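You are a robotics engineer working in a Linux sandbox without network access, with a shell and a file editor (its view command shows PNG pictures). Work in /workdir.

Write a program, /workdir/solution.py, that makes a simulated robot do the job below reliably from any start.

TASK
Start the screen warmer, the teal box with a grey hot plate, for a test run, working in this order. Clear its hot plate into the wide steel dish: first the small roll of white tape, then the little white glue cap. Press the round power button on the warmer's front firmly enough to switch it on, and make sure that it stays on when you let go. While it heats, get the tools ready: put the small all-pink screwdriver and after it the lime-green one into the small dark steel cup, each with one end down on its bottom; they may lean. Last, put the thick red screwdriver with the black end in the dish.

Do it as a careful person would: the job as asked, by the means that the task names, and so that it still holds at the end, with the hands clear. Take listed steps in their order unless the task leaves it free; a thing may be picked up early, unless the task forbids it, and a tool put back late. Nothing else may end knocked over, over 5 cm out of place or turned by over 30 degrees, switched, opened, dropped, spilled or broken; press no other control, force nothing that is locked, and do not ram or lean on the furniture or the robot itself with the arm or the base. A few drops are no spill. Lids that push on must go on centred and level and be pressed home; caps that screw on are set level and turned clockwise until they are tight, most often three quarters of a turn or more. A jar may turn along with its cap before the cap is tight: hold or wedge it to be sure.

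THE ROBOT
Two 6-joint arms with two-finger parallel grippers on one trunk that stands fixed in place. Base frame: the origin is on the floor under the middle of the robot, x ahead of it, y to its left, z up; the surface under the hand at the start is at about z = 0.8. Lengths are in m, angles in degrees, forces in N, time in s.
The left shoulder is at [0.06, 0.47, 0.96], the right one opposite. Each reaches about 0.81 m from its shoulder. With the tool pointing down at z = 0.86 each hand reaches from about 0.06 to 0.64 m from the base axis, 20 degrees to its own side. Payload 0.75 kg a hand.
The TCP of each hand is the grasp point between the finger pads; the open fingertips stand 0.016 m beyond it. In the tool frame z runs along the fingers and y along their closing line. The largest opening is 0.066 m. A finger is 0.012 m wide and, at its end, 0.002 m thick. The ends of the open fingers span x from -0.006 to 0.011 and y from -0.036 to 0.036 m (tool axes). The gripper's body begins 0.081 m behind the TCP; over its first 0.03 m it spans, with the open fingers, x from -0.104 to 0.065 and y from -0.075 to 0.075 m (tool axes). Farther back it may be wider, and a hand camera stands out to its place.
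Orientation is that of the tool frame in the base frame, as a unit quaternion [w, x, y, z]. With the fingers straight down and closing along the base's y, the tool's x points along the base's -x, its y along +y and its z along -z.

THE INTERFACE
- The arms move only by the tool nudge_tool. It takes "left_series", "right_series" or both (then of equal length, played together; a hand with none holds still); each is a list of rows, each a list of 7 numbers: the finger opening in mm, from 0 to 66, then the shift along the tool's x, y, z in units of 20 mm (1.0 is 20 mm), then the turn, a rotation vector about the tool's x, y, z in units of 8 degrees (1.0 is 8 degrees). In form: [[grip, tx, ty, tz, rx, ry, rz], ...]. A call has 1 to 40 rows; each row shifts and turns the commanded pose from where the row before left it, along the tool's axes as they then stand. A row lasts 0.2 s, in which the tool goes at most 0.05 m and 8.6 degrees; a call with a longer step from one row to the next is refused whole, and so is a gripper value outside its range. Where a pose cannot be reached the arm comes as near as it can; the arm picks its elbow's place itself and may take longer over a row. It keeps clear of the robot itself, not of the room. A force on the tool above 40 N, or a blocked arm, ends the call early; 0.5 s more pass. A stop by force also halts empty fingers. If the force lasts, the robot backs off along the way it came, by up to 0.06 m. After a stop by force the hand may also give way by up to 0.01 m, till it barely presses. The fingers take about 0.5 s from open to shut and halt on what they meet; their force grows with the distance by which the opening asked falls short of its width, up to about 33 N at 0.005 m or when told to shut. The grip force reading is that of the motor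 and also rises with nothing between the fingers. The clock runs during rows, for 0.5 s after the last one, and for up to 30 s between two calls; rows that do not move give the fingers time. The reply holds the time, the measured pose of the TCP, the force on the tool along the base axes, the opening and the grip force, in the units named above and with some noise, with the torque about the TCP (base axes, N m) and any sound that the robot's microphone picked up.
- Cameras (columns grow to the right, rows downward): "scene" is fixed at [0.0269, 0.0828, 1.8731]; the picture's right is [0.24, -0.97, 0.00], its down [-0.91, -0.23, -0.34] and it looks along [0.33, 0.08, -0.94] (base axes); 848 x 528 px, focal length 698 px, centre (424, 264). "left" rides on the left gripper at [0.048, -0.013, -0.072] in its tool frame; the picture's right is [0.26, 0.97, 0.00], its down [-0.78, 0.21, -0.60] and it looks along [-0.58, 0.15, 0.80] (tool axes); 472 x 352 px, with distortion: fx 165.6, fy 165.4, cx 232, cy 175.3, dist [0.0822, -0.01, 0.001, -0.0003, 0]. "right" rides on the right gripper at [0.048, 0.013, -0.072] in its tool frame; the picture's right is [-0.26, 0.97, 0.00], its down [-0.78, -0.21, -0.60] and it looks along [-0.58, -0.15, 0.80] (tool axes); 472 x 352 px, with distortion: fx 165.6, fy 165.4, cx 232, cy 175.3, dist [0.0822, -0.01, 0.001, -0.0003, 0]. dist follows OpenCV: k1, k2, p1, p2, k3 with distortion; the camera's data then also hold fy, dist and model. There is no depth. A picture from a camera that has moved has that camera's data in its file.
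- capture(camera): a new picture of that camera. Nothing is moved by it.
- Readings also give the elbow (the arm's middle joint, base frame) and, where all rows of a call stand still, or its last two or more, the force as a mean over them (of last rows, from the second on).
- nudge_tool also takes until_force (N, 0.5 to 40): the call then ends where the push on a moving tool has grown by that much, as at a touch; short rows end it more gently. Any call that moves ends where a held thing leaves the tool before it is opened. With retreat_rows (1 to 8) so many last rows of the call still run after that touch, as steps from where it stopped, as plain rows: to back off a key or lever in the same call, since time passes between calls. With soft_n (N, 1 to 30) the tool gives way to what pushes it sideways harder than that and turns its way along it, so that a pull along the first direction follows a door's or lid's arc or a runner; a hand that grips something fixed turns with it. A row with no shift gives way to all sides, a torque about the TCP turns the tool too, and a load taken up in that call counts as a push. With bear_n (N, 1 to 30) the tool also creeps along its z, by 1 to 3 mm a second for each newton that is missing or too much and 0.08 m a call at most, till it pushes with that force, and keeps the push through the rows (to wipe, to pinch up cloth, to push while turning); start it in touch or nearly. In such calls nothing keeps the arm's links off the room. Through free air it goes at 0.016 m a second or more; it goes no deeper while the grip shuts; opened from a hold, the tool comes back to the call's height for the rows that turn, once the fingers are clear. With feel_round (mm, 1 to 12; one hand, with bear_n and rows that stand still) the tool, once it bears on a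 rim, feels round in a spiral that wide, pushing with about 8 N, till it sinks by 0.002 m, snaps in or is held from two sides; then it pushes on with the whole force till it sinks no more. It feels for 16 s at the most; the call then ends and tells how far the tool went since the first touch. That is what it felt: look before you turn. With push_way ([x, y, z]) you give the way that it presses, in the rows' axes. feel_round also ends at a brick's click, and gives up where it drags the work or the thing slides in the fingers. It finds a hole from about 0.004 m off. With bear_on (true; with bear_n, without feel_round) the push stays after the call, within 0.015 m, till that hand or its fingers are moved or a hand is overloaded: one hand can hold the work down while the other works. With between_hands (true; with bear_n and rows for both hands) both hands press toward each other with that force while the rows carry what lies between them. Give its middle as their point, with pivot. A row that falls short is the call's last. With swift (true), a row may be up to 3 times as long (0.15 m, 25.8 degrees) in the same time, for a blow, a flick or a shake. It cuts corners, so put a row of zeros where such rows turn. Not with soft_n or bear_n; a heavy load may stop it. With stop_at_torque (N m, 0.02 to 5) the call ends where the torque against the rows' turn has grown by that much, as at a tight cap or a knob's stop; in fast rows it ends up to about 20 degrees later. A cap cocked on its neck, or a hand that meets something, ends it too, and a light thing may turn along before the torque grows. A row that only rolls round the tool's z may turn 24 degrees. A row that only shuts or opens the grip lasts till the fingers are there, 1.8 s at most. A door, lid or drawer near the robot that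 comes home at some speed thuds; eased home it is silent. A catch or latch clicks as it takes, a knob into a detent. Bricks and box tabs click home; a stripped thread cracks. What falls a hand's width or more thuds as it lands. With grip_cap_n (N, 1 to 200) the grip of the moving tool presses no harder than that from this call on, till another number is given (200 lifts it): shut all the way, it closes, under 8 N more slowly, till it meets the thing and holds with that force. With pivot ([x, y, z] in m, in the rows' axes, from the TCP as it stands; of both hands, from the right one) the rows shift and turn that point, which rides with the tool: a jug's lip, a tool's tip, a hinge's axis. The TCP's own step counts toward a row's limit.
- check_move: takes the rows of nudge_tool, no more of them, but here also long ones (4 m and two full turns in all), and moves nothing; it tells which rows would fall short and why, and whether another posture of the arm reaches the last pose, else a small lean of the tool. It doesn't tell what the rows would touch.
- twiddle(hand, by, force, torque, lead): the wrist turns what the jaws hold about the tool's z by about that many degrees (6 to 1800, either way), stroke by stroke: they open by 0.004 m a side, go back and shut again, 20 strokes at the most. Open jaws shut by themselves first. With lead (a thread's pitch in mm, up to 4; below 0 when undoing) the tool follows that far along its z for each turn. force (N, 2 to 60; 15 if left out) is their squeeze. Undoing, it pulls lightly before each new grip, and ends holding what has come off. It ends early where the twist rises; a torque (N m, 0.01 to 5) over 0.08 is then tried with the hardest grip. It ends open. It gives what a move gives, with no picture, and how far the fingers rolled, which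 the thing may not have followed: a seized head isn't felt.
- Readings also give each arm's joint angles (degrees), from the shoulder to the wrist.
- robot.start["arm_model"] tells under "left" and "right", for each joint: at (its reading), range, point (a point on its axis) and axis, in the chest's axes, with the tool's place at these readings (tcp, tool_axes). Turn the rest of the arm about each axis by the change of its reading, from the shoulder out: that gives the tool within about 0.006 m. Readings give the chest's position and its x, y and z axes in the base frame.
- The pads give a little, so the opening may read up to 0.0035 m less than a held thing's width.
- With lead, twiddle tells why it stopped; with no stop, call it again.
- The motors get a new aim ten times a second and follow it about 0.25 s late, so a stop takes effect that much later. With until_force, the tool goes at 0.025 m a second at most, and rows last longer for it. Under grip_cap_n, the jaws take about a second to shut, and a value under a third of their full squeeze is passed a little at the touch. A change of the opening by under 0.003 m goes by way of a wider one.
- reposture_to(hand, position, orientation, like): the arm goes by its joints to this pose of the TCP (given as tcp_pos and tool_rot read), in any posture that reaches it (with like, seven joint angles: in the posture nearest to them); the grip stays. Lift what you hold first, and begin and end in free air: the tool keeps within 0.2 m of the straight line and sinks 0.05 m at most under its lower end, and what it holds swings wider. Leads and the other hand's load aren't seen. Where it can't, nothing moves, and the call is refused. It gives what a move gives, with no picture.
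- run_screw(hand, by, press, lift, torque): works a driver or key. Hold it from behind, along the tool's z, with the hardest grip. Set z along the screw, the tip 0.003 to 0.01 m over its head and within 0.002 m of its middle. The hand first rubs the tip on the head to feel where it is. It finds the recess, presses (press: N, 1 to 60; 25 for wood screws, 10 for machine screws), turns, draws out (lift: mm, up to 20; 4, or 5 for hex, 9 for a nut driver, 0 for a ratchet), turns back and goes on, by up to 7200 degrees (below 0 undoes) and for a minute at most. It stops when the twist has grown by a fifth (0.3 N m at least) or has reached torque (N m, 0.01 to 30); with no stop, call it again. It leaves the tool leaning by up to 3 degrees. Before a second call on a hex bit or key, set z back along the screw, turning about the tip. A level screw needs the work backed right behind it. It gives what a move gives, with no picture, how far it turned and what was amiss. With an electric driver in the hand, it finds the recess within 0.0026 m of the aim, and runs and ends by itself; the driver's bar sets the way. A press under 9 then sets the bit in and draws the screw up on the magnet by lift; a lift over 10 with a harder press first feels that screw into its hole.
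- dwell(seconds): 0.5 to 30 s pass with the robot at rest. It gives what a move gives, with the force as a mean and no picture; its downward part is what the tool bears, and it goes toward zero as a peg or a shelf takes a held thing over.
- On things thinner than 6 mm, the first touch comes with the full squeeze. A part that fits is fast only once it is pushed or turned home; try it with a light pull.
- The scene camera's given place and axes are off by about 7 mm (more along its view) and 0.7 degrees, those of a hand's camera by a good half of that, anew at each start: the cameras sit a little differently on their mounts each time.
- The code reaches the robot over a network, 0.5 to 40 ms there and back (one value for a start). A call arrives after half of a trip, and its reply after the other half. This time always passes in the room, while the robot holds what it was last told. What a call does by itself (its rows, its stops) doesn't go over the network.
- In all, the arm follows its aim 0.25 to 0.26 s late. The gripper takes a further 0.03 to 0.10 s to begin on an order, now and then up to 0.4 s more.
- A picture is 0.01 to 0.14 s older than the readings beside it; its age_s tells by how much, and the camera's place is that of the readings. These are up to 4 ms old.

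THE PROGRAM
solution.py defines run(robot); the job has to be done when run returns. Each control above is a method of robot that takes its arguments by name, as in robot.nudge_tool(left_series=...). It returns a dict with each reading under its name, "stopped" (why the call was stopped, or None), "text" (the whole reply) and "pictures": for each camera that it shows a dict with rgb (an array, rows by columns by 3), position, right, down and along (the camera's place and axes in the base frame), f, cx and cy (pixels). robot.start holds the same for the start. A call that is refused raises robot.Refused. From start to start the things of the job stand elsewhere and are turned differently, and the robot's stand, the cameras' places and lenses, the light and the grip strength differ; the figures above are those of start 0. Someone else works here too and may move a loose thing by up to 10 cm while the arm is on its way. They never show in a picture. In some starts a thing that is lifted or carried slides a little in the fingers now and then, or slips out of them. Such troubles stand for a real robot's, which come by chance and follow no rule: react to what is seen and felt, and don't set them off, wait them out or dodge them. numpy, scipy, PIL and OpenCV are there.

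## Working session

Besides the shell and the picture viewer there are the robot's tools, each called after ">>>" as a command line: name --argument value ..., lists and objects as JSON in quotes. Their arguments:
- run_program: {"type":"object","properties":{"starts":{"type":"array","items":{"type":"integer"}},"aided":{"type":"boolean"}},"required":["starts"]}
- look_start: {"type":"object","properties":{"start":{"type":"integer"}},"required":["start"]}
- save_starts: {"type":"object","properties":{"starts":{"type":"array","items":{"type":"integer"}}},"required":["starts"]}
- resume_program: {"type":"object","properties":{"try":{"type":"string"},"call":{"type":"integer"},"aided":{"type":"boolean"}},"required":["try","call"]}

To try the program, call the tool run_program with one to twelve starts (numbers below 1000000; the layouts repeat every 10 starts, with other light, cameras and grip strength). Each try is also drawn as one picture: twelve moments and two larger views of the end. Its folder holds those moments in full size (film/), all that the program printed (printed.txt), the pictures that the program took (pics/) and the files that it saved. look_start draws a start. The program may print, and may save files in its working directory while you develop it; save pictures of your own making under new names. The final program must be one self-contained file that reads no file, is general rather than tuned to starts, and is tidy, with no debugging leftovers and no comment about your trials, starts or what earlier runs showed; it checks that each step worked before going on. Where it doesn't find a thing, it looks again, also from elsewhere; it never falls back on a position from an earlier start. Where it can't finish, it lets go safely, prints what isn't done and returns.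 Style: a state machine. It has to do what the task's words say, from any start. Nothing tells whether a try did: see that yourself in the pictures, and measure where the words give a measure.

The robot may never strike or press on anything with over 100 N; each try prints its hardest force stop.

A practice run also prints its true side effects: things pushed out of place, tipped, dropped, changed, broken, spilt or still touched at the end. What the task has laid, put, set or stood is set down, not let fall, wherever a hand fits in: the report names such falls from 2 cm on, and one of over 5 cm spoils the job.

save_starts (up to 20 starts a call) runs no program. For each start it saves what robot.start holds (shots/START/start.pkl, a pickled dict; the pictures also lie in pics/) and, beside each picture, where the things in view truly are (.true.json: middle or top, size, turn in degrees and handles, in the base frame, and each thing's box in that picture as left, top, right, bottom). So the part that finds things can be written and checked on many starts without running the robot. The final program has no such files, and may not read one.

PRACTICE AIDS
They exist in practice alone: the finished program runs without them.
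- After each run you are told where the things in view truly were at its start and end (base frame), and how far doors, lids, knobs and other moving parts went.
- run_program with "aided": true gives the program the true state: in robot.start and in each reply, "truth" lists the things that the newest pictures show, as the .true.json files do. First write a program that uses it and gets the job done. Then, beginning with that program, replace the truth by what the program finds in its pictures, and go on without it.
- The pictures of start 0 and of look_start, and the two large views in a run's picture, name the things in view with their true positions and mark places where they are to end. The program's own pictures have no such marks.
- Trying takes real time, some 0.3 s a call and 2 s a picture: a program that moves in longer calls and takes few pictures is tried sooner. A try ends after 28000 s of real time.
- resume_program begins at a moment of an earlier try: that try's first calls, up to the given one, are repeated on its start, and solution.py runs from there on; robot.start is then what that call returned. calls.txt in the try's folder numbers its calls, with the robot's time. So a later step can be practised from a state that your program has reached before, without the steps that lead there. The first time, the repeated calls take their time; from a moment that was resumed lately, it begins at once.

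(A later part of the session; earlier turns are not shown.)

```bash
cd /workdir; cat dev/src/06*.py dev/src/07*.py
```

```text
# ------------------------------------------------------------------------------ shapes

# Ranges of hue (degrees), saturation and value.
COLOURS = {
    "lime": ((58, 105), (0.3, 2), (0.15, 2)),
    "orange": ((0, 28), (0.62, 2), (0.2, 2)),
    "red": ((-15, 18), (0.52, 2), (0.15, 2)),
    "pink": ((-32, 8), (0.2, 0.62), (0.3, 2)),
    "teal": ((172, 215), (0.3, 2), (0.08, 0.55)),
    "white": ((-360, 360), (-1, 0.22), (0.42, 2)),
    "black": ((-360, 360), (-1, 2), (-1, 0.12)),
}


def circle(radius, spacing):
    """Evenly spread outward directions for points on a circle."""
    count = int(np.clip(2 * np.pi * radius / spacing, 8, 64))
    return level(np.arange(count) * 2 * np.pi / count)


def along(start, end, spacing):
    """The middles of equal pieces of a stretch."""
    count = max(int(round(abs(end - start) / spacing)), 1)
    return start + (np.arange(count) + 0.5) * (end - start) / count


def box_distance(excess):
    """Signed distance from a box, given by how far a point lies beyond each pair of faces."""
    return np.linalg.norm(np.maximum(excess, 0), axis=-1) + np.minimum(excess.max(axis=-1), 0)


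class Shape:
    """How a thing looks: marks where pictures of it show an edge or a colour.

    A mark holds a point, a direction or weight, and the normals of the two faces of which
    one has to be turned to the camera. The origin is the thing's middle. The x axis of a
    round thing is turned to each camera, so that its outline stays at the same marks.
    """

    round = True
    slender = False
    colour = None
    probe = np.zeros(3)

    def __init__(self, name, least_merit, radius, length):
        self.name = name
        self.least_merit = least_merit
        self.radius = radius
        self.length = length
        self.marks = {}
        ring = radius * circle(radius, 30 * MM)
        self.hull = np.concatenate([ring - length / 2 * UP, ring + length / 2 * UP])

    def depth_below(self, lean):
        return self.length / 2

    def mark(self, cue, points, values, normal, other_normal=None):
        columns = (points, values, normal, normal if other_normal is None else other_normal)
        marks = np.stack(np.broadcast_arrays(*columns), axis=-2).reshape(-1, 4, 3)
        self.marks[cue] = np.concatenate([self.marks.get(cue, marks[:0]), marks])

    def mark_ring(self, height, radius, outward, facing):
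        """A circular edge between a wall that faces out (1) or in (-1) and an end face."""
        out = circle(radius, 3 * MM)
        points = radius * out + height * UP
        self.mark("edge", points, np.cross(UP, out), outward * out, facing * UP)


class Solid(Shape):
    """A solid of revolution, from its sections: (length in mm, radius in mm, colour)."""

    def __init__(self, name, least_merit, colour, sections):
        lengths, radii, colours = zip(*sections)
        super().__init__(name, least_merit, max(radii) * MM, sum(lengths) * MM)
        self.colour = colour
        self.slender = self.length > 6 * self.radius
        self.radii = np.array(radii) * MM
        self.ends = np.cumsum((0,) + lengths) * MM - self.length / 2
        middles = (self.ends[:-1] + self.ends[1:]) / 2
        self.balance = np.average(middles, weights=self.radii**2 * lengths)
        front, side = np.eye(3)[:2]
        for start, end, radius, tint in zip(self.ends, self.ends[1:], self.radii, colours):
            if radius > 2 * MM:
                outline = along(start, end, 3 * MM)[:, None, None] * UP
                self.mark("edge", outline + [radius * side, -radius * side], UP, front)
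            if tint:
                middle = along(start, end, 4 * MM)[:, None, None] * UP
                inside = radius * level(np.array([-40, 0, 40]) * DEG)
                self.mark(tint, middle + inside, 1.0, front)
                if tint != "white":
                    beside = (radius + 4 * MM) * side
                    self.mark(tint, middle + [beside, -beside], -1.5, front)
        around = np.r_[0, self.radii, 0]
        for height, below, above in zip(self.ends, around, around[1:]):
            if abs(below - above) > 1.6 * MM:
                self.mark_ring(height, max(below, above), 1, np.sign(below - above))
        self.skin = np.concatenate([
            radius * circle(radius, 7 * MM) + height * UP
            for start, end, radius in zip(self.ends, self.ends[1:], self.radii)
            for height in np.linspace(start, end, int((end - start) / (8 * MM)) + 2)
        ])

    def radius_at(self, height):
        return self.radii[np.searchsorted(self.ends[1:-1], height)]

    def depth_below(self, lean):
        """How far the lowest point lies under the middle when the axis leans so."""
        lean = np.asarray(lean)[..., None]
        ends = np.maximum(-self.ends[:-1] * np.cos(lean), -self.ends[1:] * np.cos(lean))
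        return np.max(ends + self.radii * np.abs(np.sin(lean)), axis=-1)

    def distance(self, points):
        """How far points, given in the thing's own frame, are from it."""
        height = points[..., 2]
        across = np.hypot(points[..., 0], points[..., 1]) - self.radius_at(height)
        return box_distance(np.stack([across, np.abs(height) - self.length / 2], axis=-1))


class Roll(Solid):
    """A white roll, whose upper rim gleams."""

    def __init__(self, name, least_merit, height, radius, bore):
        super().__init__(name, least_merit, "white", [(height, radius, None)])
        rim, out = (radius + bore) / 2 * MM, circle(self.radius, 4 * MM)
        self.probe = rim * np.eye(3)[1]
        for end in (-1, 1):
            face = end * self.length / 2 * UP
            self.mark_ring(face[2], bore * MM, 0, end)
            self.mark("gleam", face + rim * out, 1.0, end * UP)
            self.mark("gleam", face + (rim - 5 * MM) * out, -0.5, end * UP)
            self.mark("gleam", face + (rim + 5 * MM) * out, -0.5, end * UP)


class Cap(Solid):
    """A white cone on a flange, whose narrow end gleams."""

    def __init__(self, name, least_merit, height, flange, foot, top):
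        super().__init__(name, least_merit, "white", [(height, flange, None)])
        self.marks = {}
        self.probe = self.length / 2 * UP
        front, side = np.eye(3)[:2]
        for way in (side, -side):
            low, high = foot * MM * way - self.probe + 3 * MM * UP, top * MM * way + self.probe
            self.mark("edge", np.linspace(low, high, 9)[1:], unit(high - low), front)
        out = circle(top * MM, 1.5 * MM)
        self.mark("edge", top * MM * out + self.probe, np.cross(UP, out), out, UP)
        self.mark("gleam", 0.5 * top * MM * out + self.probe, 1.0, UP, front)
        self.mark("gleam", 2.5 * top * MM * out + self.probe, -1.5, UP, front)
        out = circle(self.radius, 3 * MM)
        for rise in (0, 3 * MM):
            ring = (flange - 0.6) * MM * out - self.probe + rise * UP
            self.mark("edge", ring, np.cross(UP, out), out + rise / MM * 0.2 * UP)


class Vessel(Shape):
    """A round, open vessel with a sloping wall; the measures are in mm.

    The leans, in degrees, are those at which a screwdriver may rest in it.
    """

    WALL = 1.5 * MM

    def __init__(self, name, least_merit, height, rim, floor_height, floor, leans):
        super().__init__(name, least_merit, rim * MM, height * MM)
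        self.leans = np.array(leans) * DEG
        self.floor_radius = floor * MM
        self.floor = floor_height * MM - self.length / 2
        self.mark_ring(self.length / 2, self.radius, 0, 1)
        out = circle(self.floor_radius, 3 * MM)
        wall = (self.radius - self.floor_radius) * UP - (self.length / 2 - self.floor) * out
        self.mark("edge", self.floor_radius * out + self.floor * UP, np.cross(UP, out), wall)

    def near_wall(self, pose, camera):
        """Convex pieces of the part of the wall that hides the inside from the camera."""
        out = level(np.arange(25) * 15 * DEG)
        rim = carry(pose, self.radius * out + self.length / 2 * UP)
        foot = carry(pose, self.floor_radius * out - self.length / 2 * UP)
        outside = np.cross(np.diff(rim, axis=0), (rim - foot)[1:])
        hiding = np.flatnonzero(np.sum(outside * (camera - rim[1:]), axis=1) > 0)
        return [np.vstack([rim[i : i + 2], foot[i : i + 2]]) for i in hiding]

    def distance(self, points):
        """How far points, given in the vessel's own frame, are from its wall."""
        outward = np.hypot(points[..., 0], points[..., 1]) - self.floor_radius
        upward = points[..., 2] - self.floor
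        flare, rise = self.radius - self.floor_radius, self.length / 2 - self.floor
        share = np.clip((outward * flare + upward * rise) / (flare**2 + rise**2), -0.2, 1)
        return np.hypot(outward - share * flare, upward - share * rise) - self.WALL

    def room_inside(self, points):
        """Like distance, but negative for points that are outside and below the rim."""
        upward = (points[..., 2] - self.floor) / (self.length / 2 - self.floor)
        wall = self.floor_radius + upward * (self.radius - self.floor_radius)
        outside = (np.hypot(points[..., 0], points[..., 1]) > wall) & (upward < 1)
        return np.where(outside, -1, 1) * self.distance(points) - 2 * self.WALL * outside


class Warmer(Shape):
    """A teal box under a grey plate. Its x axis points out of a long side."""

    round = False
    colour = "white"
    BODY = np.array([75, 110, 42]) * MM
    PLATE = np.array([70, 104, 42]) * MM
    probe = BODY * UP

    def __init__(self, name, least_merit):
        super().__init__(name, least_merit, np.hypot(*self.BODY[:2]), 2 * self.BODY[2])
        self.floor = self.BODY[2]
        self.hull = box_corners(np.outer(self.BODY, (-1, 1)))
        for out in level(np.arange(4) * np.pi / 2):
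            side = np.cross(UP, out)
            reach = np.abs(side) @ self.PLATE - 8 * MM
            line = along(-reach, reach, 8 * MM)[:, None] * side
            edge = line + (out + UP) * self.PLATE
            self.mark("edge", edge, side, UP)
            self.mark("white", edge - 8 * MM * out, 1.0, UP)
            self.mark("white", edge + 5 * MM * out, -1.0, UP)
            for height in (-25 * MM, 25 * MM):
                self.mark("teal", line[::2] + out * self.BODY + height * UP, 1.0, out - 0.2 * UP)

    def distance(self, points):
        return box_distance(np.abs(points) - self.BODY)


class Button(Shape):
    """A black disc in a grey bezel on a teal wall.

    Its z axis points out of the wall and its x axis down; the display lies to its left.
    """

    STANDOFF = 5 * MM
    DISPLAY = np.column_stack(grid(np.arange(-7, 4), np.arange(-73, -36), -5)) * MM

    def __init__(self, name, least_merit):
        super().__init__(name, least_merit, 8.5 * MM, 0.0)
        self.mark_ring(0.0, 6.5 * MM, 0, 1)
        self.mark_ring(-2 * MM, self.radius, 0, 1)
        out = circle(self.radius, 4 * MM)
        self.mark("teal", 14 * MM * out - 4 * MM * UP, 1.0, UP)
        self.mark("teal", 6 * MM * out, -1.0, UP)


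WARMER = Warmer("screen warmer", 0.45)
BUTTON = Button("power button", 0.5)
DISH = Vessel("steel dish", 0.27, height=42, rim=74, floor_height=8, floor=65, leans=(72, 81, 89))
CUP = Vessel("steel cup", 0.29, height=52, rim=31, floor_height=2, floor=24, leans=(15, 30, 45))
TAPE = Roll("tape roll", 0.35, height=14, radius=16.5, bore=14)
CAP = Cap("glue cap", 0.35, height=22, flange=6.3, foot=4.9, top=2.9)
# The screwdrivers' sections run from the tip to the rear end.
PINK = Solid("pink screwdriver", 0.38, "pink", [
    (11, 1, None), (9, 2.5, None), (15, 3.5, "pink"), (15, 6.3, "pink"), (22, 5, "pink"),
    (15, 6.3, "pink"), (19, 4.7, "pink"), (10, 8, "pink"),
])
GREEN = Solid("lime-green screwdriver", 0.36, "lime", [
    (18, 1, None), (10, 4.5, None), (43, 6.5, "lime"), (32, 5.3, "lime"), (9, 10.5, "orange"),
])
RED = Solid("red screwdriver", 0.28, "red", [
    (19, 1, None), (17, 4, None), (5, 8, "white"), (83, 8, "red"), (3, 8, "white"),
    (8, 9, "black"),
])


# -------------------------------------------------------------------------- perception


@functools.lru_cache(maxsize=120)
def cue_image(view, cue, blur):
    """A view's edges, as doubled angles with a length up to 1, or its likeness to a colour."""
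    if blur:
        image = cv2.GaussianBlur(cue_image(view, cue, 0), None, blur)
        return image * np.float32(np.hypot(1, blur / 2)) if cue == "edge" else image
    image = cv2.GaussianBlur(view.rgb.astype(np.float32) / 255, None, 0.6)
    if cue == "edge":
        image = np.sqrt(image + 0.02)
        dx, dy = (cv2.Sobel(image, -1, *order, scale=1 / 8) for order in ((1, 0), (0, 1)))
        xx, yy, xy = (np.mean(p, axis=2) * view.clear for p in (dx * dx, dy * dy, dx * dy))
        scale = 0.6 * (xx + yy) + cv2.GaussianBlur(xx + yy, None, 2) + 0.004**2
        return cv2.GaussianBlur(np.dstack([yy - xx, -2 * xy]) / scale[..., None], None, 0.5)
    if cue == "gleam":
        grey = cv2.cvtColor(image, cv2.COLOR_RGB2GRAY)
        around = cv2.resize(ndimage.percentile_filter(grey[1::3, 1::3], 78, 11), grey.shape[::-1])
        return cue_image(view, "white", 0) * np.clip((grey / (around + 0.01) - 1) / 0.1, 0, 1)
    hsv = cv2.split(cv2.cvtColor(image, cv2.COLOR_RGB2HSV))
    hsv = (np.where(hsv[0] > 270, hsv[0] - 360, hsv[0]), *hsv[1:])
    likeness = view.clear
    for values, (low, high), softness in zip(hsv, COLOURS[cue], (10, 0.15, 0.1)):
        inside = np.minimum(values - low, high - values) / softness
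        likeness = likeness * np.clip(inside + 0.5, 0, 1)
    return likeness


def evidence(shape, poses, view, blur):
    """For each pose: the agreement of edges and of colours, and the share of each in view."""
    camera = np.einsum("ni,nij->nj", view.position - poses[:, :3, 3], poses[:, :3, :3])
    if shape.round:
        spin = rotation(heading_of(camera)[:, None] * UP)
        poses = make_pose(poses[:, :3, 3], poses[:, :3, :3] @ spin)
        camera = np.einsum("ni,nij->nj", camera, spin)
    blur = blur / np.median(view.pixel_size(poses[:, :3, 3]))
    blur = 0 if blur < 0.7 else min(2 ** round(np.log2(blur)), 8)
    sums = np.zeros((3, 2, len(poses)))
    for cue, marks in shape.marks.items():
        points, values, *normals = marks.transpose(1, 0, 2)
        facing = np.maximum(*(camera @ n.T - np.sum(n * points, axis=1) for n in normals)) > 0
        pixels = view.project(carry(poses, points))
        seen = facing * lookup(view.clear, pixels)
        found = lookup(cue_image(view, cue, blur), pixels)
        if cue == "edge":
            run = view.project(carry(poses, points + 0.5 * MM * values)) - pixels
            x, y = run[..., 0], run[..., 1]
            found = (found[..., 0] * (x * x - y * y) + found[..., 1] * 2 * x * y)
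            found, weight = found / (x * x + y * y + 1e-9), np.ones(len(points))
        else:
            found, weight = found * values[:, 0], np.maximum(values[:, 0], 0)
        sums[:, int(cue != "edge")] += np.sum(found * seen, 1), seen @ weight, facing @ weight
    return sums[:2] / np.maximum(sums[2], 1)


def weigh(shape, poses, views, blur=0.0):
    """The evidence of all views together; nearer views count for more."""
    total = np.zeros((2, 2, len(poses)))
    for view in views:
        pixels = view.project(poses[:, :3, 3])
        margin = max(shape.radius, shape.length / 2) / view.pixel_size(poses[:, :3, 3])
        size = np.array(view.clear.shape[::-1]) / 2
        shown = np.flatnonzero(np.max(np.abs(pixels - size) - size, axis=1) < margin.clip(0, 200))
        for first in range(0, len(shown), 2000):
            some = shown[first : first + 2000]
            weight = MM / np.maximum(view.pixel_size(poses[some, :3, 3]), 0.7 * MM)
            total[..., some] += evidence(shape, poses[some], view, blur) * weight
    return total


def merit(shape, poses, views, blur=0.0):
    """The mean agreement, toned down where little of the thing is seen."""
    agreement, seen = weigh(shape, poses, views, blur)
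    return np.sum(agreement / (seen + min(0.05 + 0.1 * len(views), 0.4)), axis=0) / min(len(shape.marks), 2)


def refine(shape, pose, views, freedom, stiffness=0.004):
    """The pose near this one that fits the views best.

    Each row of the freedom is a change of pose of about the size that is to be expected.
    """
    shares, spread = np.zeros(len(freedom)), 1.0
    for blur in (min(2.5 * MM, shape.radius / 4), 1.0 * MM, 0.0):
        def score(trials):
            poses = nudged(pose, trials @ freedom)
            return merit(shape, poses, views, blur) - stiffness * np.sum(trials**2, axis=1)

        shares, best = maximise(score, shares, spread, rounds=5, count=64)
        spread *= 0.45
    return nudged(pose, shares @ freedom), best


def resting(shape, places, heading, lean):
    """Poses in which the shape's lower end is at these places and just touches down."""
    axes = axis_axes(heading, lean)
    middle = places + axes[..., 2] * np.sign(axes[..., 2:, 2].round(6)) * shape.length / 2
    middle[..., 2] = places[..., 2] + shape.depth_below(lean)
    return make_pose(middle, axes)


def showing_colour(shape, poses, views):
    """Those of the poses at which some view shows the shape's main colour."""
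    if shape.colour is None:
        return poses
    points = carry(poses, shape.probe[None])[:, 0]
    likeness = [view.sample(cue_image(view, shape.colour, 1), points) for view in views]
    return poses[np.max(likeness, axis=0) > 0.3]


def best_match(shape, seeds, views, freedom, tries=4):
    """Refines the most promising seeds; gives the best pose and its merit."""
    if not len(seeds):
        return None, 0.0
    merits = merit(shape, seeds, views, blur=1.2 * MM if shape is CAP else max(2.5 * MM, shape.radius / 25))
    size = max(shape.length / 2, shape.radius)
    matches = []
    for _ in range(tries):
        seed = seeds[np.argmax(merits)]
        matches.append(refine(shape, seed, views, freedom(shape, seed)))
        apart = np.linalg.norm(seeds[:, :3, 3] - seed[:3, 3], axis=1) / size
        turned = np.linalg.norm(seeds[:, :3, 2] - seed[:3, 2], axis=1)
        merits[apart + turned < 0.6] = -1
    return max(matches, key=lambda match: match[1])


class Bench:
    """Where the things were last seen, and what room they leave."""

    LOW, HIGH = np.array([0.15, -0.85]), np.array([0.85, 0.95])

    def __init__(self):
        self.table = NOMINAL_TABLE_Z
        self.poses = {}
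        self.first_view = None

    def middle(self, shape):
        return self.poses[shape][:3, 3]

    def local(self, shape, points):
        return (points - self.middle(shape)) @ self.poses[shape][:3, :3]

    def over(self, holder, points):
        """Tells which points are above the warmer or within a vessel's rim."""
        if holder not in self.poses:
            return np.zeros(points.shape[:-1], bool)
        flat = self.local(holder, points)[..., :2]
        if holder is WARMER:
            return np.all(np.abs(flat) < WARMER.PLATE[:2], axis=-1)
        return np.linalg.norm(flat, axis=-1) < holder.radius

    def holders(self):
        return [holder for holder in (WARMER, DISH, CUP) if holder in self.poses]

    def holder_at(self, place):
        """The warmer or vessel that a thing at this place rests in, or None for the table."""
        return next((holder for holder in self.holders() if self.over(holder, place)), None)

    def ground(self, points):
        """The height of what a thing would rest on at these places."""
        height = np.full(points.shape[:-1], self.table)
        for holder in self.holders():
            height[self.over(holder, points)] = self.middle(holder)[2] + holder.floor
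        return height

    def distance(self, points, shapes):
        """For each set of points, its least distance from these shapes, up to 0.1 m."""
        nearest = np.full(points.shape[:-2], 0.1)
        for shape in shapes:
            size = np.hypot(shape.radius, shape.length / 2)
            offset = points - self.middle(shape)
            near = np.einsum("...i,...i", offset, offset) < (size + 0.05) ** 2
            distance = np.full(near.shape, 0.1)
            distance[near] = shape.distance(self.local(shape, points[near]))
            nearest = np.minimum(nearest, distance.min(axis=-1))
        return nearest

    def seeds(self, shape, holder, upright, centre, reach):
        """Batches of poses in which the shape might rest there, near the centre if given."""
        step = 10 * MM if shape is WARMER else 2 * MM if shape is CAP else 4 * MM
        low, high = self.LOW, self.HIGH
        if centre is not None:
            low, high = centre[:2] - reach, centre[:2] + reach
        places = Sheet(low, high, self.table, step).points.reshape(-1, 3)
        if isinstance(shape, Solid):
            places[:, 2] = self.ground(places)
            places = places[self.over(holder, places) if holder else places[:, 2] == self.table]
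        headings, leans = [0.0], [0.0]
        if shape is WARMER:
            headings = np.arange(90, 270, 6) * DEG
        elif not upright:
            headings, leans = np.arange(0, 360, 10 if shape.slender else 24) * DEG, [90 * DEG]
            if shape.slender and isinstance(holder, Vessel):
                leans = [*holder.leans, *(np.pi - holder.leans)]
        for heading, lean in itertools.product(headings, leans):
            yield resting(shape, places, heading, lean)

    @staticmethod
    def freedom(shape, pose, flat=False):
        """The ways in which a resting thing may differ from the pose that stands for it."""
        shift, turn = np.eye(6)[:3], np.eye(6)[3:]
        leaning = lean_of(pose) > 5 * DEG
        changes = [3 * MM * shift[0], 3 * MM * shift[1]]
        if leaning or shape is WARMER:
            changes.append((4 if shape is WARMER or shape.slender else 12) * DEG * turn[2])
        if not flat:
            changes.append(2.5 * MM * shift[2])
        if leaning and not flat:
            changes.append(4 * DEG * unit(np.cross(UP, pose[:3, 2])) @ turn)
        return np.array(changes)

    def unhidden(self, shape, holder, views):
        """The views with those bodies masked that would hide the shape where it rests."""
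        if holder is WARMER or not isinstance(shape, Solid):
            return views
        if holder:
            return [v.without(holder.near_wall(self.poses[holder], v.position)) for v in views]
        bodies = [carry(self.poses[other], other.hull) for other in self.holders()]
        return [view.without(bodies) for view in views]

    def newly_there(self, poses, views):
        """Drops the poses at which the scene camera sees no change since the start."""
        points = poses[:, :3, 3]
        for view in views:
            if view.camera == "scene":
                change = cv2.blur(cv2.absdiff(view.rgb, self.first_view.rgb), (3, 3)).max(axis=2)
                seen = view.sample(view.clear * self.first_view.clear, points) > 0.9
                return poses[~seen | (view.sample(change, points) > 20)]
        return poses

    def match_on(self, shape, holder, views, centre, reach):
        """The best pose of the shape on this ground, and its merit.

        A small thing on its side fits more by chance, and has to fit better for that.
        """
        clear, matches = self.unhidden(shape, holder, views), []
        small = shape in (TAPE, CAP)
        for upright in (True, False) if small else (not shape.slender,):
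            batches = self.seeds(shape, holder, upright, centre, reach)
            seeds = np.concatenate([showing_colour(shape, batch, clear) for batch in batches])
            if small and holder is None:
                seeds = self.newly_there(seeds, views)
            pose, quality = best_match(shape, seeds, clear, self.freedom)
            matches.append((pose, quality - 0.1 * (small and not upright)))
        return max(matches, key=lambda match: match[1])

    def match(self, shape, views, centre=None, reach=0.13):
        """A pose of the shape that fits the views, or else the best there is, and its merit.

        A loose thing is looked for on the same ground as the centre first.
        """
        expected, others = None, []
        if isinstance(shape, Solid):
            expected = None if centre is None else self.holder_at(centre)
            others = [holder for holder in (None, *self.holders()) if holder is not expected]
        matches = [self.match_on(shape, expected, views, centre, reach)]
        if centre is None or matches[0][1] < shape.least_merit:
            matches += [self.match_on(shape, holder, views, centre, reach) for holder in others]
        return max(matches, key=lambda match: match[1])

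    def note(self, shape, pose, quality):
        if quality >= shape.least_merit:
            self.poses[shape] = pose
        return quality >= shape.least_merit

    def update(self, shape, views, centre=None, reach=0.13):
        """Notes where the shape is if the views show it well enough; tells whether they do."""
        pose, quality = self.match(shape, views, centre, reach)
        dbg('match', shape.name, round(quality, 2), None if pose is None else (pose[:3, 3], pose[:3, 2]), [v.index for v in views][-4:])
        _STASH.append((shape.name, pose, quality, [v.index for v in views]))
        return self.note(shape, pose, quality)

    def follow(self, shape, views):
        """Brings the shape's place up to date; tells whether the views show it still there."""
        pose = self.poses[shape]
        views = self.unhidden(shape, self.holder_at(pose[:3, 3]), views)
        pose, quality = refine(shape, pose, views, self.freedom(shape, pose, flat=True))
        dbg('follow', shape.name, round(quality, 2), (pose - self.poses[shape])[:3, 3] / MM, [v.index for v in views])
        _STASH.append((shape.name, pose, quality, [v.index for v in views]))
        return self.note(shape, pose, quality)

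    def gone(self, shape, view):
        """Tells whether the view has the shape's place in plain sight, without the shape."""
        pose = self.poses[shape]
        view = self.unhidden(shape, self.holder_at(pose[:3, 3]), [view])[0]
        if evidence(shape, pose[None], view, 0)[1, 0, 0] < 0.6:
            return False
        quality = refine(shape, pose, [view], self.freedom(shape, pose, flat=True))[1]
        dbg('gone?', shape.name, round(quality, 2), view.index)
        return quality < 0.85 * shape.least_merit

    def rests_in(self, thing, vessel):
        """Tells whether the thing is within the vessel, with its lowest part on the bottom."""
        skin = self.local(vessel, carry(self.poses[thing], thing.skin))
        lowest = skin[np.argmin(skin[:, 2])]
        return (
            np.hypot(*lowest[:2]) < vessel.radius
            and np.hypot(*self.local(vessel, self.middle(thing))[:2]) < vessel.radius + 10 * MM
            and lowest[2] < vessel.floor + 10 * MM
        )

    def match_button(self, views):
        """The button's pose on the warmer's front, and its merit."""
        warmer = self.poses[WARMER]
        places = np.column_stack(grid(
            WARMER.BODY[0] + Button.STANDOFF, span(0.1, 2 * MM), span(0.026, 2 * MM)
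        ))
        seeds = warmer @ make_pose(places, axis_axes(0.0, 90 * DEG))
        freedom = np.hstack([seeds[0, :3, :3].T, np.zeros((3, 3))]) * [[2 * MM], [2 * MM], [MM]]
        return best_match(BUTTON, seeds, views, lambda *_: freedom)


def display_lit(button, view):
    """Tells whether bright digits show in the display that lies beside the button."""
    points = carry(button, Button.DISPLAY)
    seen = view.sample(view.clear, points) > 0.9
    if seen.mean() < 0.6:
        raise Setback("the warmer's display is hidden")
    brightness = view.sample(view.rgb, points)[seen].max(axis=1).astype(float)
    dbg('display', np.percentile(brightness, [10, 50, 90, 95]), view.index)
    dark, bright = np.percentile(brightness, (10, 90))
    return bright > dark + 70
```

```bash
cd /workdir; cat dev/src/08*.py dev/src/09*.py
```

```text
# ---------------------------------------------------------------------------- planning

PAD_X = 3 * MM
CLUTTER = 15 * MM
HIGH_LEVEL = 0.22
HOVER = 55 * MM
GRASP_GAP = 14 * MM
RELEASE_GAP = 8 * MM
TIP = np.array([4 * MM, 0, FINGERTIP])


@dataclass
class Load:
    """A thing in the fingers, its pose in the tool frame, and the tool's as it was taken."""

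    shape: Solid
    pose: np.ndarray
    taken_at: np.ndarray


def shortfall(room, wanted):
    """Zero with as much room as is wanted, one with none, and more beyond that."""
    return np.maximum(1 - room / wanted, 0) ** 2


def backed(pose, distance):
    """The tool's pose after drawing back along the fingers."""
    return shifted(pose, -distance * pose[..., :3, 2])


@functools.lru_cache(maxsize=32)
def hand_skin(opening):
    """Points on the fingertips, on the rest of the fingers, and on the hand's body."""
    heights, widths, thickness = (np.array(c)[::-1] for c in zip(*FINGER_SECTIONS))
    z = FINGERTIP - np.array([0, 4, 8, 13, 18, 23, 28, 34, 41, 48, 55, 62, 72, 84]) * MM
    low, high, thick = (np.interp(z, heights, v) for v in (*widths.T, thickness))
    fingers = np.concatenate([
        np.column_stack([low + share * (high - low), sign * (opening / 2 + out * thick), z])
        for share, out in ((0, 0), (1, 0), (0, 1), (0.5, 1), (1, 1))
        for sign in (-1, 1)
    ])
    body = np.concatenate([
        box_corners([np.linspace(a, b, int((b - a) / gap) + 2) for a, b in box])
        for box, gap in zip(HAND_BOXES, (0.03, 0.015, 0.04, 0.1))
    ])
    tips = fingers[:, 2] > FINGERTIP - 10 * MM
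    return fingers[tips], fingers[~tips], body


def grip_width(shape, height):
    """The widest that the thing is between pads that are set at this height on its axis."""
    return 2 * np.max(shape.radius_at(np.add.outer(height, span(4 * MM, 2 * MM))), axis=-1)


class Planner:
    """Finds poses and paths for one arm among the things on the bench."""

    def __init__(self, arm, bench):
        self.arm = arm
        self.chain = arm.chain
        self.bench = bench

    def others(self, *shapes):
        return [shape for shape in self.bench.poses if shape not in shapes]

    def reaches(self, shape):
        return np.linalg.norm((self.bench.middle(shape) - self.chain.shoulder)[:2]) < 0.76

    def strain(self, poses):
        """The cost of poses near the arm's limits, or with a hand that doesn't point down."""
        joints = self.chain.inverse(poses) - self.arm.offsets
        tilt = np.pi - lean_of(poses)
        cost = 2 * shortfall(self.chain.margin(joints) - 2 * DEG, 7 * DEG)
        cost += 2 * shortfall(self.chain.bend(joints) - 20 * DEG, EASY_BEND - 20 * DEG)
        cost += shortfall(85 * DEG - tilt, 30 * DEG)
        return np.max(cost + 0.03 * (tilt**2 + 0.3 * joints[..., 3] ** 2), axis=-1)

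    def room(self, poses, opening, without=None):
        """How much room the hand has at each pose; only the fingertips may near the ground."""
        bench, shapes = self.bench, self.others(without)
        tips, fingers, body = (carry(poses, skin) for skin in hand_skin(round(opening, 3)))
        return np.min([
            bench.distance(tips, self.others(without, WARMER)),
            np.min(tips[..., 2] - bench.ground(tips), axis=-1) * 3 + 8 * MM,
            bench.distance(fingers, shapes),
            bench.distance(body, shapes) - 4 * MM,
            body[..., 2].min(axis=-1) - bench.table - CLUTTER,
        ], axis=0)

    def crowding(self, poses, opening, without=None, wanted=9 * MM):
        return 2 * shortfall(self.room(poses, opening, without).min(axis=-1), wanted)

    def free_room(self, poses, opening):
        """How far the hand and its load are from the things and from the table's clutter."""
        arm = self.arm
        skin = list(hand_skin(round(opening, 3)))
        if arm.load:
            skin.append(carry(arm.load.pose, arm.load.shape.skin))
        points = carry(poses, np.concatenate(skin))
        above = points[..., 2].min(axis=-1) - self.bench.table - CLUTTER
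        return np.minimum(above, self.bench.distance(points, self.others()))

    @staticmethod
    def choose(rough, fine, bounds, start=None):
        """The values within the bounds at which both costs together are least, and that sum.

        The rough cost is cheap, and sifts many random trials before the fine one is taken.
        """
        low, high = np.transpose(bounds)

        def score(shares):
            values = low + np.clip(shares, 0, 1) * (high - low)
            outside = np.sum(np.abs(shares - np.clip(shares, 0, 1)), axis=1)
            return -(rough(values) + fine(values) + outside)

        shares = np.random.default_rng(0).random((500 * len(low) ** 2, len(low)))
        shares = shares[np.argsort(rough(low + shares * (high - low)))[: 100 * len(low)]]
        starts = list(shares[np.argsort(-score(shares))[: len(low)]])
        if start is not None:
            starts.append((start - low) / np.maximum(high - low, 1e-9))
        for spread, rounds, kept in ((0.07, 1, 3), (0.03, 2, 1)):
            climbs = [maximise(score, s, spread, rounds * len(low), count=48) for s in starts]
            climbs.sort(key=lambda climb: -climb[1])
            starts = [shares for shares, _ in climbs[:kept]]
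        shares, best = climbs[0]
        return low + np.clip(shares, 0, 1) * (high - low), -best

    def route(self, goal, high):
        """Sets of joint angles that lead up, across and down to the goal.

        A high route clears whatever may stand on the bench, a low one the known things.
        """
        ends = np.array([self.arm.pose, goal])
        first, last = self.arm.joints, self.chain.inverse(goal)
        bends = np.minimum(self.chain.bend(np.array([first, last])), EASY_BEND)
        lowest = ends[:, 2, 3].min()
        if high:
            lowest = self.bench.table + HIGH_LEVEL + FINGERTIP
        routes = []
        for height in lowest + np.array([0, 0.03, 0.06, 0.1, 0.15]):
            raised = shifted(ends, np.maximum(height - ends[:, 2:3, 3], 0) * UP)
            raised = self.chain.drawn_in(raised, bends)
            limits = self.chain.limits + np.outer((1, 0.5, 3, 1, 3, 1), (6 * DEG, -6 * DEG))
            waypoints = np.array([*np.clip(self.chain.inverse(raised), *limits.T), last])
            poses = self.chain.forward(joint_path([first, *waypoints], 16))
            room = self.free_room(poses, self.arm.opening)
            # Close to either end, the route need not have more room than that end has.
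            apart = np.linalg.norm(poses[:, None, :3, 3] - ends[:, :3, 3], axis=2)
            wanted = np.min(np.minimum(room[[0, -1]] - 3 * MM + 0.25 * apart, 0.035), axis=1)
            routes.append((min(np.min(room - wanted), 0), waypoints))
            if routes[-1][0] == 0:
                break
        spare, waypoints = max(routes, key=lambda route: route[0])
        if spare < -0.02:
            raise Setback(f"no clear way for the {self.arm.side} arm")
        return waypoints

    def viewpoint(self, target, distance, sight):
        """A pose from which the hand camera sees the target, about along this sight line."""
        camera = np.array([0.048, -0.013 * self.arm.outward, -0.072])
        # The line of sight passes the fingertips, and stays beside what they hold.
        ahead = unit([-0.2, (-0.3 if self.arm.load else 0.12) * self.arm.outward, 1])

        def poses(values):
            axes = tool_axes(values[:, 0], values[:, 1])
            offset = np.einsum("nij,nj->ni", axes, camera + values[:, 2:] * ahead)
            return make_pose(target - offset, axes)

        def rough(values):
            pose = poses(values)
            askew = np.sum((pose[:, :3, :3] @ ahead - sight) ** 2, axis=1)
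            return self.strain(pose[:, None]) + 2 * askew + (values[:, 2] / distance - 1) ** 2

        def fine(values):
            opening = self.arm.opening if self.arm.load else FULL_OPENING
            return 3 * shortfall(self.free_room(poses(values), opening), 0.025)

        bounds = [(-np.pi, np.pi), (-40 * DEG, 60 * DEG), (distance, distance + 0.15)]
        values, cost = self.choose(rough, fine, bounds)
        return poses(values[None])[0], cost

    def press(self, button):
        """A pose that has the shut fingertips on the button."""
        def poses(values):
            axes = tool_axes(heading_of(-button[:3, 2]) + values[:, 0], values[:, 1])
            pose = make_pose(button[:3, 3] - axes @ TIP, axes)
            return np.stack([shifted(pose, d * button[:3, 2]) for d in (0.0, 0.03)], axis=1)

        values, cost = self.choose(
            lambda values: self.strain(poses(values)) + values[:, 0] ** 2,
            lambda values: self.crowding(poses(values), 0.0, wanted=12 * MM),
            np.array([(-30, 30), (35, 65)]) * DEG,
        )
        return poses(values[None])[0, 0], cost


class Transfer:
    """How an arm takes a thing and sets it into a vessel.

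    A grasp is given by the pads' height on the thing's axis, the fingers' angle to that
    axis and their roll about it; with a flip the hand is turned half round. A placement
    is given by the place of the thing's lower end in the vessel, the heading and lean of
    its axis, and the hand's roll about it.
    """

    def __init__(self, planner, thing, vessel, flip):
        self.planner = planner
        self.bench = planner.bench
        self.thing = thing
        self.vessel = vessel
        self.flip = rotation(flip * np.pi * UP)
        self.grasp = self.placement = None
        self.upright = not thing.slender and lean_of(self.bench.poses[thing]) < 45 * DEG

    def grasp_bounds(self):
        heights = self.thing.balance + np.array([-0.18, 0.18]) * self.thing.length
        angles, rolls = ((0, 60), (-180, 180)) if self.upright else ((35, 145), (-40, 40))
        return np.array([heights, np.multiply(angles, DEG), np.multiply(rolls, DEG)])

    def placement_bounds(self):
        leans, rolls = ((0, 0), (0, 0)) if self.upright else ((90, 90), (-60, 60))
        if self.thing.slender:
            leans = (10, 50) if self.vessel is CUP else (92, 115)
        floor = (-self.vessel.floor_radius, self.vessel.floor_radius)
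        return np.vstack([floor, floor, np.array([(-180, 180), leans, rolls]) * DEG])

    def opening(self, gap):
        return float(grip_width(self.thing, self.thing.balance)) + gap

    def grasp_poses(self, grasps):
        """Tool poses that reach as far round the thing as the ground under it allows."""
        thing, pose = self.thing, self.bench.poses[self.thing]
        height, angle, roll = grasps.T
        axes = pose[:3, :3] @ tool_axes(roll, angle) @ self.flip
        tool = make_pose(carry(pose, height[:, None] * UP) - axes @ (PAD_X, 0, FINGERTIP), axes)
        tips = carry(tool, hand_skin(round(self.opening(GRASP_GAP), 3))[0])
        spare = tips[..., 2].min(axis=1) - carry(pose, thing.skin)[:, 2].min() - 1 * MM
        depth = np.minimum(spare / np.maximum(-axes[:, 2, 2], 0.3), min(thing.radius, 9 * MM))
        return backed(tool, -depth[:, None]), depth

    def grasp_pose(self):
        return self.grasp_poses(self.grasp[None])[0][0]

    def held(self, tools, grasps):
        """The thing's poses in the tool frame, rolled so that their y axes lie along the tool's."""
        pose = self.bench.poses[self.thing] @ make_pose(np.zeros(3), rotation(grasps[:, 2:] * UP))
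        return np.linalg.inv(tools) @ pose

    def placed(self, placements):
        """The thing's poses from where it is set down up to where it enters the vessel."""
        vessel, (heading, lean, roll) = self.vessel, placements[:, 2:].T
        floor = vessel.floor + (0 if self.thing.slender else 3 * MM)
        offset = np.column_stack([placements[:, :2], np.full(len(placements), floor)])
        pose = resting(self.thing, self.bench.middle(vessel) + offset, heading, lean)
        pose = pose @ make_pose(np.zeros(3), rotation(roll[:, None] * UP))
        entry = (vessel.length / 2 - vessel.floor + 25 * MM) * UP
        if vessel is CUP:
            entry = entry - offset * (1, 1, 0)
        return np.stack([shifted(pose, s * entry) for s in (0, 0.25, 0.6, 1)], axis=1)

    def place_stops(self, placements, held):
        """The tool's poses on the way into the vessel, and back out along the fingers."""
        tools = self.placed(placements) @ np.linalg.inv(held)[..., None, :, :]
        return np.concatenate([tools, backed(tools[:, :1], 0.025), backed(tools[:, :1], 0.05)], 1)

    def wall_room(self, points):
        return self.vessel.room_inside(self.bench.local(self.vessel, points)).min(axis=-1)

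    def rough_placing(self, placements, held):
        thing, vessel = self.thing, self.vessel
        pose = self.placed(placements)[:, 0]
        spine = carry(pose, np.linspace(-0.5, 0.5, 12)[:, None] * thing.length * UP)
        cost = shortfall(self.wall_room(spine), 6 * MM) + 0.3 * placements[:, 4] ** 2
        cost += self.planner.strain(self.place_stops(placements, held)[:, [0, 3]])
        dish = self.bench.middle(DISH)
        if not thing.slender:
            # Small things keep to one half of the dish and leave the other to a long one.
            sideways = np.cross(UP, unit(dish - self.planner.chain.shoulder))
            return cost + 0.4 * shortfall(placements[:, :2] @ sideways[:2], 18 * MM)
        if vessel is CUP:
            # A lean to the front suits both arms, but must not bar the way to the dish.
            cost += 0.15 * (1 - np.cos(placements[:, 2]))
            cost += shortfall(np.linalg.norm((spine[:, -1] - dish)[:, :2], axis=1) - 0.12, 0.1)
        # The lower the thing's weight is let go of, the less it has left to fall.
        rise = (pose[:, 2, 3] + thing.balance * pose[:, 2, 2]) - self.bench.middle(vessel)[2]
        return cost + 20 * (rise - vessel.floor - (0.05 if vessel is CUP else 0.02))

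    def fine_placing(self, placements, held):
        bench, thing, vessel = self.bench, self.thing, self.vessel
        others = self.planner.others(thing, vessel)
        skin = carry(self.placed(placements), thing.skin)
        cost = 2 * shortfall(self.wall_room(skin[:, :3]).min(axis=1), 6 * MM)
        # Nothing else may be in its way, nor under it, where it could come to rest on it.
        floor = bench.middle(vessel)[2] + vessel.floor
        sunk = [skin[:, :1] - s * (skin[:, :1, :, 2:] - floor) * UP for s in (0.2, 0.4, 0.6, 0.8)]
        apart = bench.distance(np.concatenate([skin, *sunk], axis=1), others).min(axis=1)
        stops = self.place_stops(placements, held)
        cost += self.planner.crowding(stops, self.opening(RELEASE_GAP), thing)
        return cost + 1.5 * shortfall(apart, 6 * MM)

    def plan(self):
        """Chooses the grasp and the placement together; gives their cost."""
        thing, planner = self.thing, self.planner

        def rough(values):
            tools, depth = self.grasp_poses(values[:, :3])
            cost = planner.strain(np.stack([tools, backed(tools, HOVER)], axis=1))
            cost += 2 * shortfall(depth, min(thing.radius, 7 * MM)) + 3 * tools[:, 2, 1] ** 2
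            cost += 3 * ((values[:, 0] - thing.balance) / thing.length) ** 2
            return cost + self.rough_placing(values[:, 3:], self.held(tools, values[:, :3]))

        def fine(values):
            tools = self.grasp_poses(values[:, :3])[0]
            stops = np.stack([backed(tools, s * HOVER) for s in (0, 0.4, 1)], axis=1)
            cost = planner.crowding(stops, self.opening(GRASP_GAP), thing)
            return cost + self.fine_placing(values[:, 3:], self.held(tools, values[:, :3]))

        bounds = np.vstack([self.grasp_bounds(), self.placement_bounds()])
        values, cost = planner.choose(rough, fine, bounds)
        self.grasp, self.placement = values[:3], values[3:]
        return cost

    def replan(self, held):
        """Chooses the placement anew for the thing as it sits in the hand; gives its cost."""
        self.placement, cost = self.planner.choose(
            lambda values: self.rough_placing(values, held),
            lambda values: self.fine_placing(values, held),
            self.placement_bounds(), start=self.placement,
        )
        return cost


# ---------------------------------------------------------------------------- scouting

# Stations, as in Arm.station. The tour shows the bench with the wrist in many postures.
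PARKING = (65, 0.24, 0.28, 0, 0)
TOUR = (
    (25, 0.30, 0.28, 0, 0),
    (15, 0.38, 0.24, -50, 10),
    (-10, 0.30, 0.32, 45, -10),
    (-25, 0.42, 0.23, -90, 0),
    (-30, 0.40, 0.23, -150, 0),
    (-40, 0.36, 0.25, 60, 15),
    (-45, 0.52, 0.22, 0, 25),
    (-55, 0.42, 0.23, -45, -15),
)
TEXTURED_AREA = np.array([[0.2, -0.8], [1.1, 1.0]])


class Scout:
    """Leads the hands about the bench and keeps track of the things with the cameras."""

    def __init__(self, rig):
        self.rig = rig
        self.bench = Bench()
        self.planners = {arm: Planner(arm, self.bench) for arm in rig.arms.values()}
        self.arm = rig.arms["right"]

    def move(self, arm, goal):
        far = np.linalg.norm(difference(goal, arm.pose)[:2]) > 0.2
        arm.swing(self.planners[arm].route(goal, high=far and not arm.load))
        dbg('moved', arm.side, goal[:3, 3], difference(goal, arm.pose) / ([MM] * 3 + [DEG] * 3))

    def park(self, but=None):
        """Takes the arms out of the scene camera's sight and out of each other's way."""
        for arm in sorted(self.planners, key=lambda arm: arm is not self.arm):
            station = arm.station(*PARKING)
            if arm is not but and np.linalg.norm(difference(station, arm.pose)[:3]) > 0.05:
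                self.move(arm, station)

    def travel(self, arm, goal):
        """Makes this arm the working one, and takes its hand to the goal."""
        self.park(but=arm)
        self.arm = arm
        self.move(arm, goal)

    def look(self, camera=None):
        """A view, by default from the working hand, with the load masked as well."""
        view, load = self.rig.look(camera or self.arm.side), self.arm.load
        if load:
            view.hide(carry(self.arm.pose @ load.pose, load.shape.hull), margin=4)
        return view

    def overview(self):
        self.park()
        return self.look("scene")

    def tour(self):
        views = []
        for arm in reversed(self.planners):
            for station in TOUR:
                self.travel(arm, arm.station(*station))
                views.append(self.look())
        return views

    def survey(self):
        """Calibrates the robot and notes where the things are."""
        bench = self.bench
        bench.first_view = self.overview()
        views = [bench.first_view, *self.tour()]
        self.rig.calibration.fit(views, TEXTURED_AREA)
        bench.table = self.rig.calibration.table - 2 * MM
        holders = [WARMER, DISH, CUP]
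        for shape in holders + [PINK, GREEN, RED]:
            pose, _ = bench.match(shape, views[:1])
            if pose is None or not bench.update(shape, views, pose[:3, 3], reach=0.01):
                bench.update(shape, views)
        bottoms = [bench.middle(s)[2] - s.length / 2 for s in holders if s in bench.poses]
        bench.table = np.median(bottoms + [bench.table])
        dbg('table', bench.table, self.rig.calibration.table)
        if WARMER in bench.poses:
            plate = bench.middle(WARMER) + WARMER.floor * UP
            views = views[:1] + self.inspect(plate, 0.11)
            for shape in (TAPE, CAP):
                bench.update(shape, views, plate, reach=0.11)

    def go_and_look(self, target, distance, turn, slant):
        """A view of the target from the robot's side, or from so far round and so aslant."""
        options = []
        for arm in sorted(self.planners, key=lambda arm: arm is not self.arm):
            sight = tool_axes(heading_of(target - arm.chain.shoulder) + turn, slant)[:, 2]
            options.append((*self.planners[arm].viewpoint(target, distance, sight), arm))
            if arm.load or options[-1][1] < 0.8:
                break
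        pose, cost, arm = min(options, key=lambda option: option[1])
        dbg('viewpoint', arm.side, round(cost, 2), pose[:3, 3], pose[:3, 2])
        if cost > 4:
            raise Setback("no hand can get near enough to look")
        self.travel(arm, pose)
        if not arm.load and arm.grip < FULL_OPENING:
            arm.set_grip(FULL_OPENING)
        return self.look()

    def inspect(self, target, size):
        """Close views of a place from two sides."""
        turns = np.array([-50, 50]) * DEG
        return [self.go_and_look(target, 0.13 + size, turn, 33 * DEG) for turn in turns]

    def leads(self, shape):
        """Places where the shape may be, from ever wider searches."""
        bench = self.bench
        if shape in bench.poses:
            yield bench.middle(shape)
        if shape in (TAPE, CAP) and WARMER in bench.poses:
            plate = bench.middle(WARMER) + WARMER.floor * UP
            yield bench.match(shape, self.inspect(plate, 0.11), plate)[0][:3, 3]
        views = [self.overview()]
        for more in (list, self.tour):
            views += more()
            pose, _ = bench.match(shape, views)
            if pose is not None:
                yield pose[:3, 3]

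    def find(self, shape):
        """Locates the shape from close by, looking farther afield if need be."""
        for place in self.leads(shape):
            views = self.inspect(place, max(shape.radius, shape.length / 2))
            if self.bench.update(shape, [*views, self.look("scene")], place):
                return
        raise Setback(f"the {shape.name} is not to be seen")

    def refresh(self):
        """Looks from above for things that have left their places."""
        view = self.look("scene")
        for shape in (WARMER, DISH, CUP, PINK, GREEN, RED):
            if shape in self.bench.poses and self.bench.gone(shape, view):
                self.bench.update(shape, [view], self.bench.middle(shape))

    def find_button(self):
        """The button's pose, and a view of the warmer's front."""
        warmer = self.bench.poses[WARMER]
        front = carry(warmer, WARMER.BODY[:1, None] * np.eye(3)[:1])[0]
        turn = heading_of(-warmer[:3, 0]) - heading_of(front - self.arm.chain.shoulder)
        views = [self.go_and_look(front, 0.16, turn, 55 * DEG)]
        button, _ = self.bench.match_button(views)
        between = carry(button, Button.DISPLAY.mean(axis=0, keepdims=True) / 2)[0]
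        turn = heading_of(-warmer[:3, 0]) - heading_of(between - self.arm.chain.shoulder)
        views.append(self.go_and_look(between, 0.12, turn, 55 * DEG))
        button, quality = self.bench.match_button(views)
        dbg('button', quality, button[:3, 3], [v.index for v in views])
        _STASH.append((BUTTON.name, button, quality, [v.index for v in views]))
        if quality < BUTTON.least_merit:
            raise Setback("the power button is not to be seen")
        return button, views[-1]

    def check_load(self):
        """Makes sure that the hand still has its load, and notes how that has slid."""
        arm, load = self.arm, self.arm.load
        if not arm.holds():
            raise Setback(f"the {load.shape.name} slipped out of the fingers")
        view, tool = self.rig.look(arm.side), arm.pose
        freedom = np.zeros((5, 6))
        freedom[:3, :3] = tool[:3, :3].T * [[4 * MM], [0.5 * MM], [2.5 * MM]]
        freedom[3:, 3:] = tool[:3, 1:3].T * [[7 * DEG], [1 * DEG]]
        pose, quality = refine(load.shape, tool @ load.pose, [view], freedom)
        dbg('load', load.shape.name, round(quality, 2), arm.opening, difference(np.linalg.inv(tool) @ pose, load.pose) / ([MM] * 3 + [DEG] * 3), view.index)
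        _STASH.append((load.shape.name, pose, quality, [view.index]))
        if load.shape.slender and quality >= load.shape.least_merit:
            load.pose = np.linalg.inv(tool) @ pose
        view.hide(carry(tool @ load.pose, load.shape.hull), margin=4)
        return view
```

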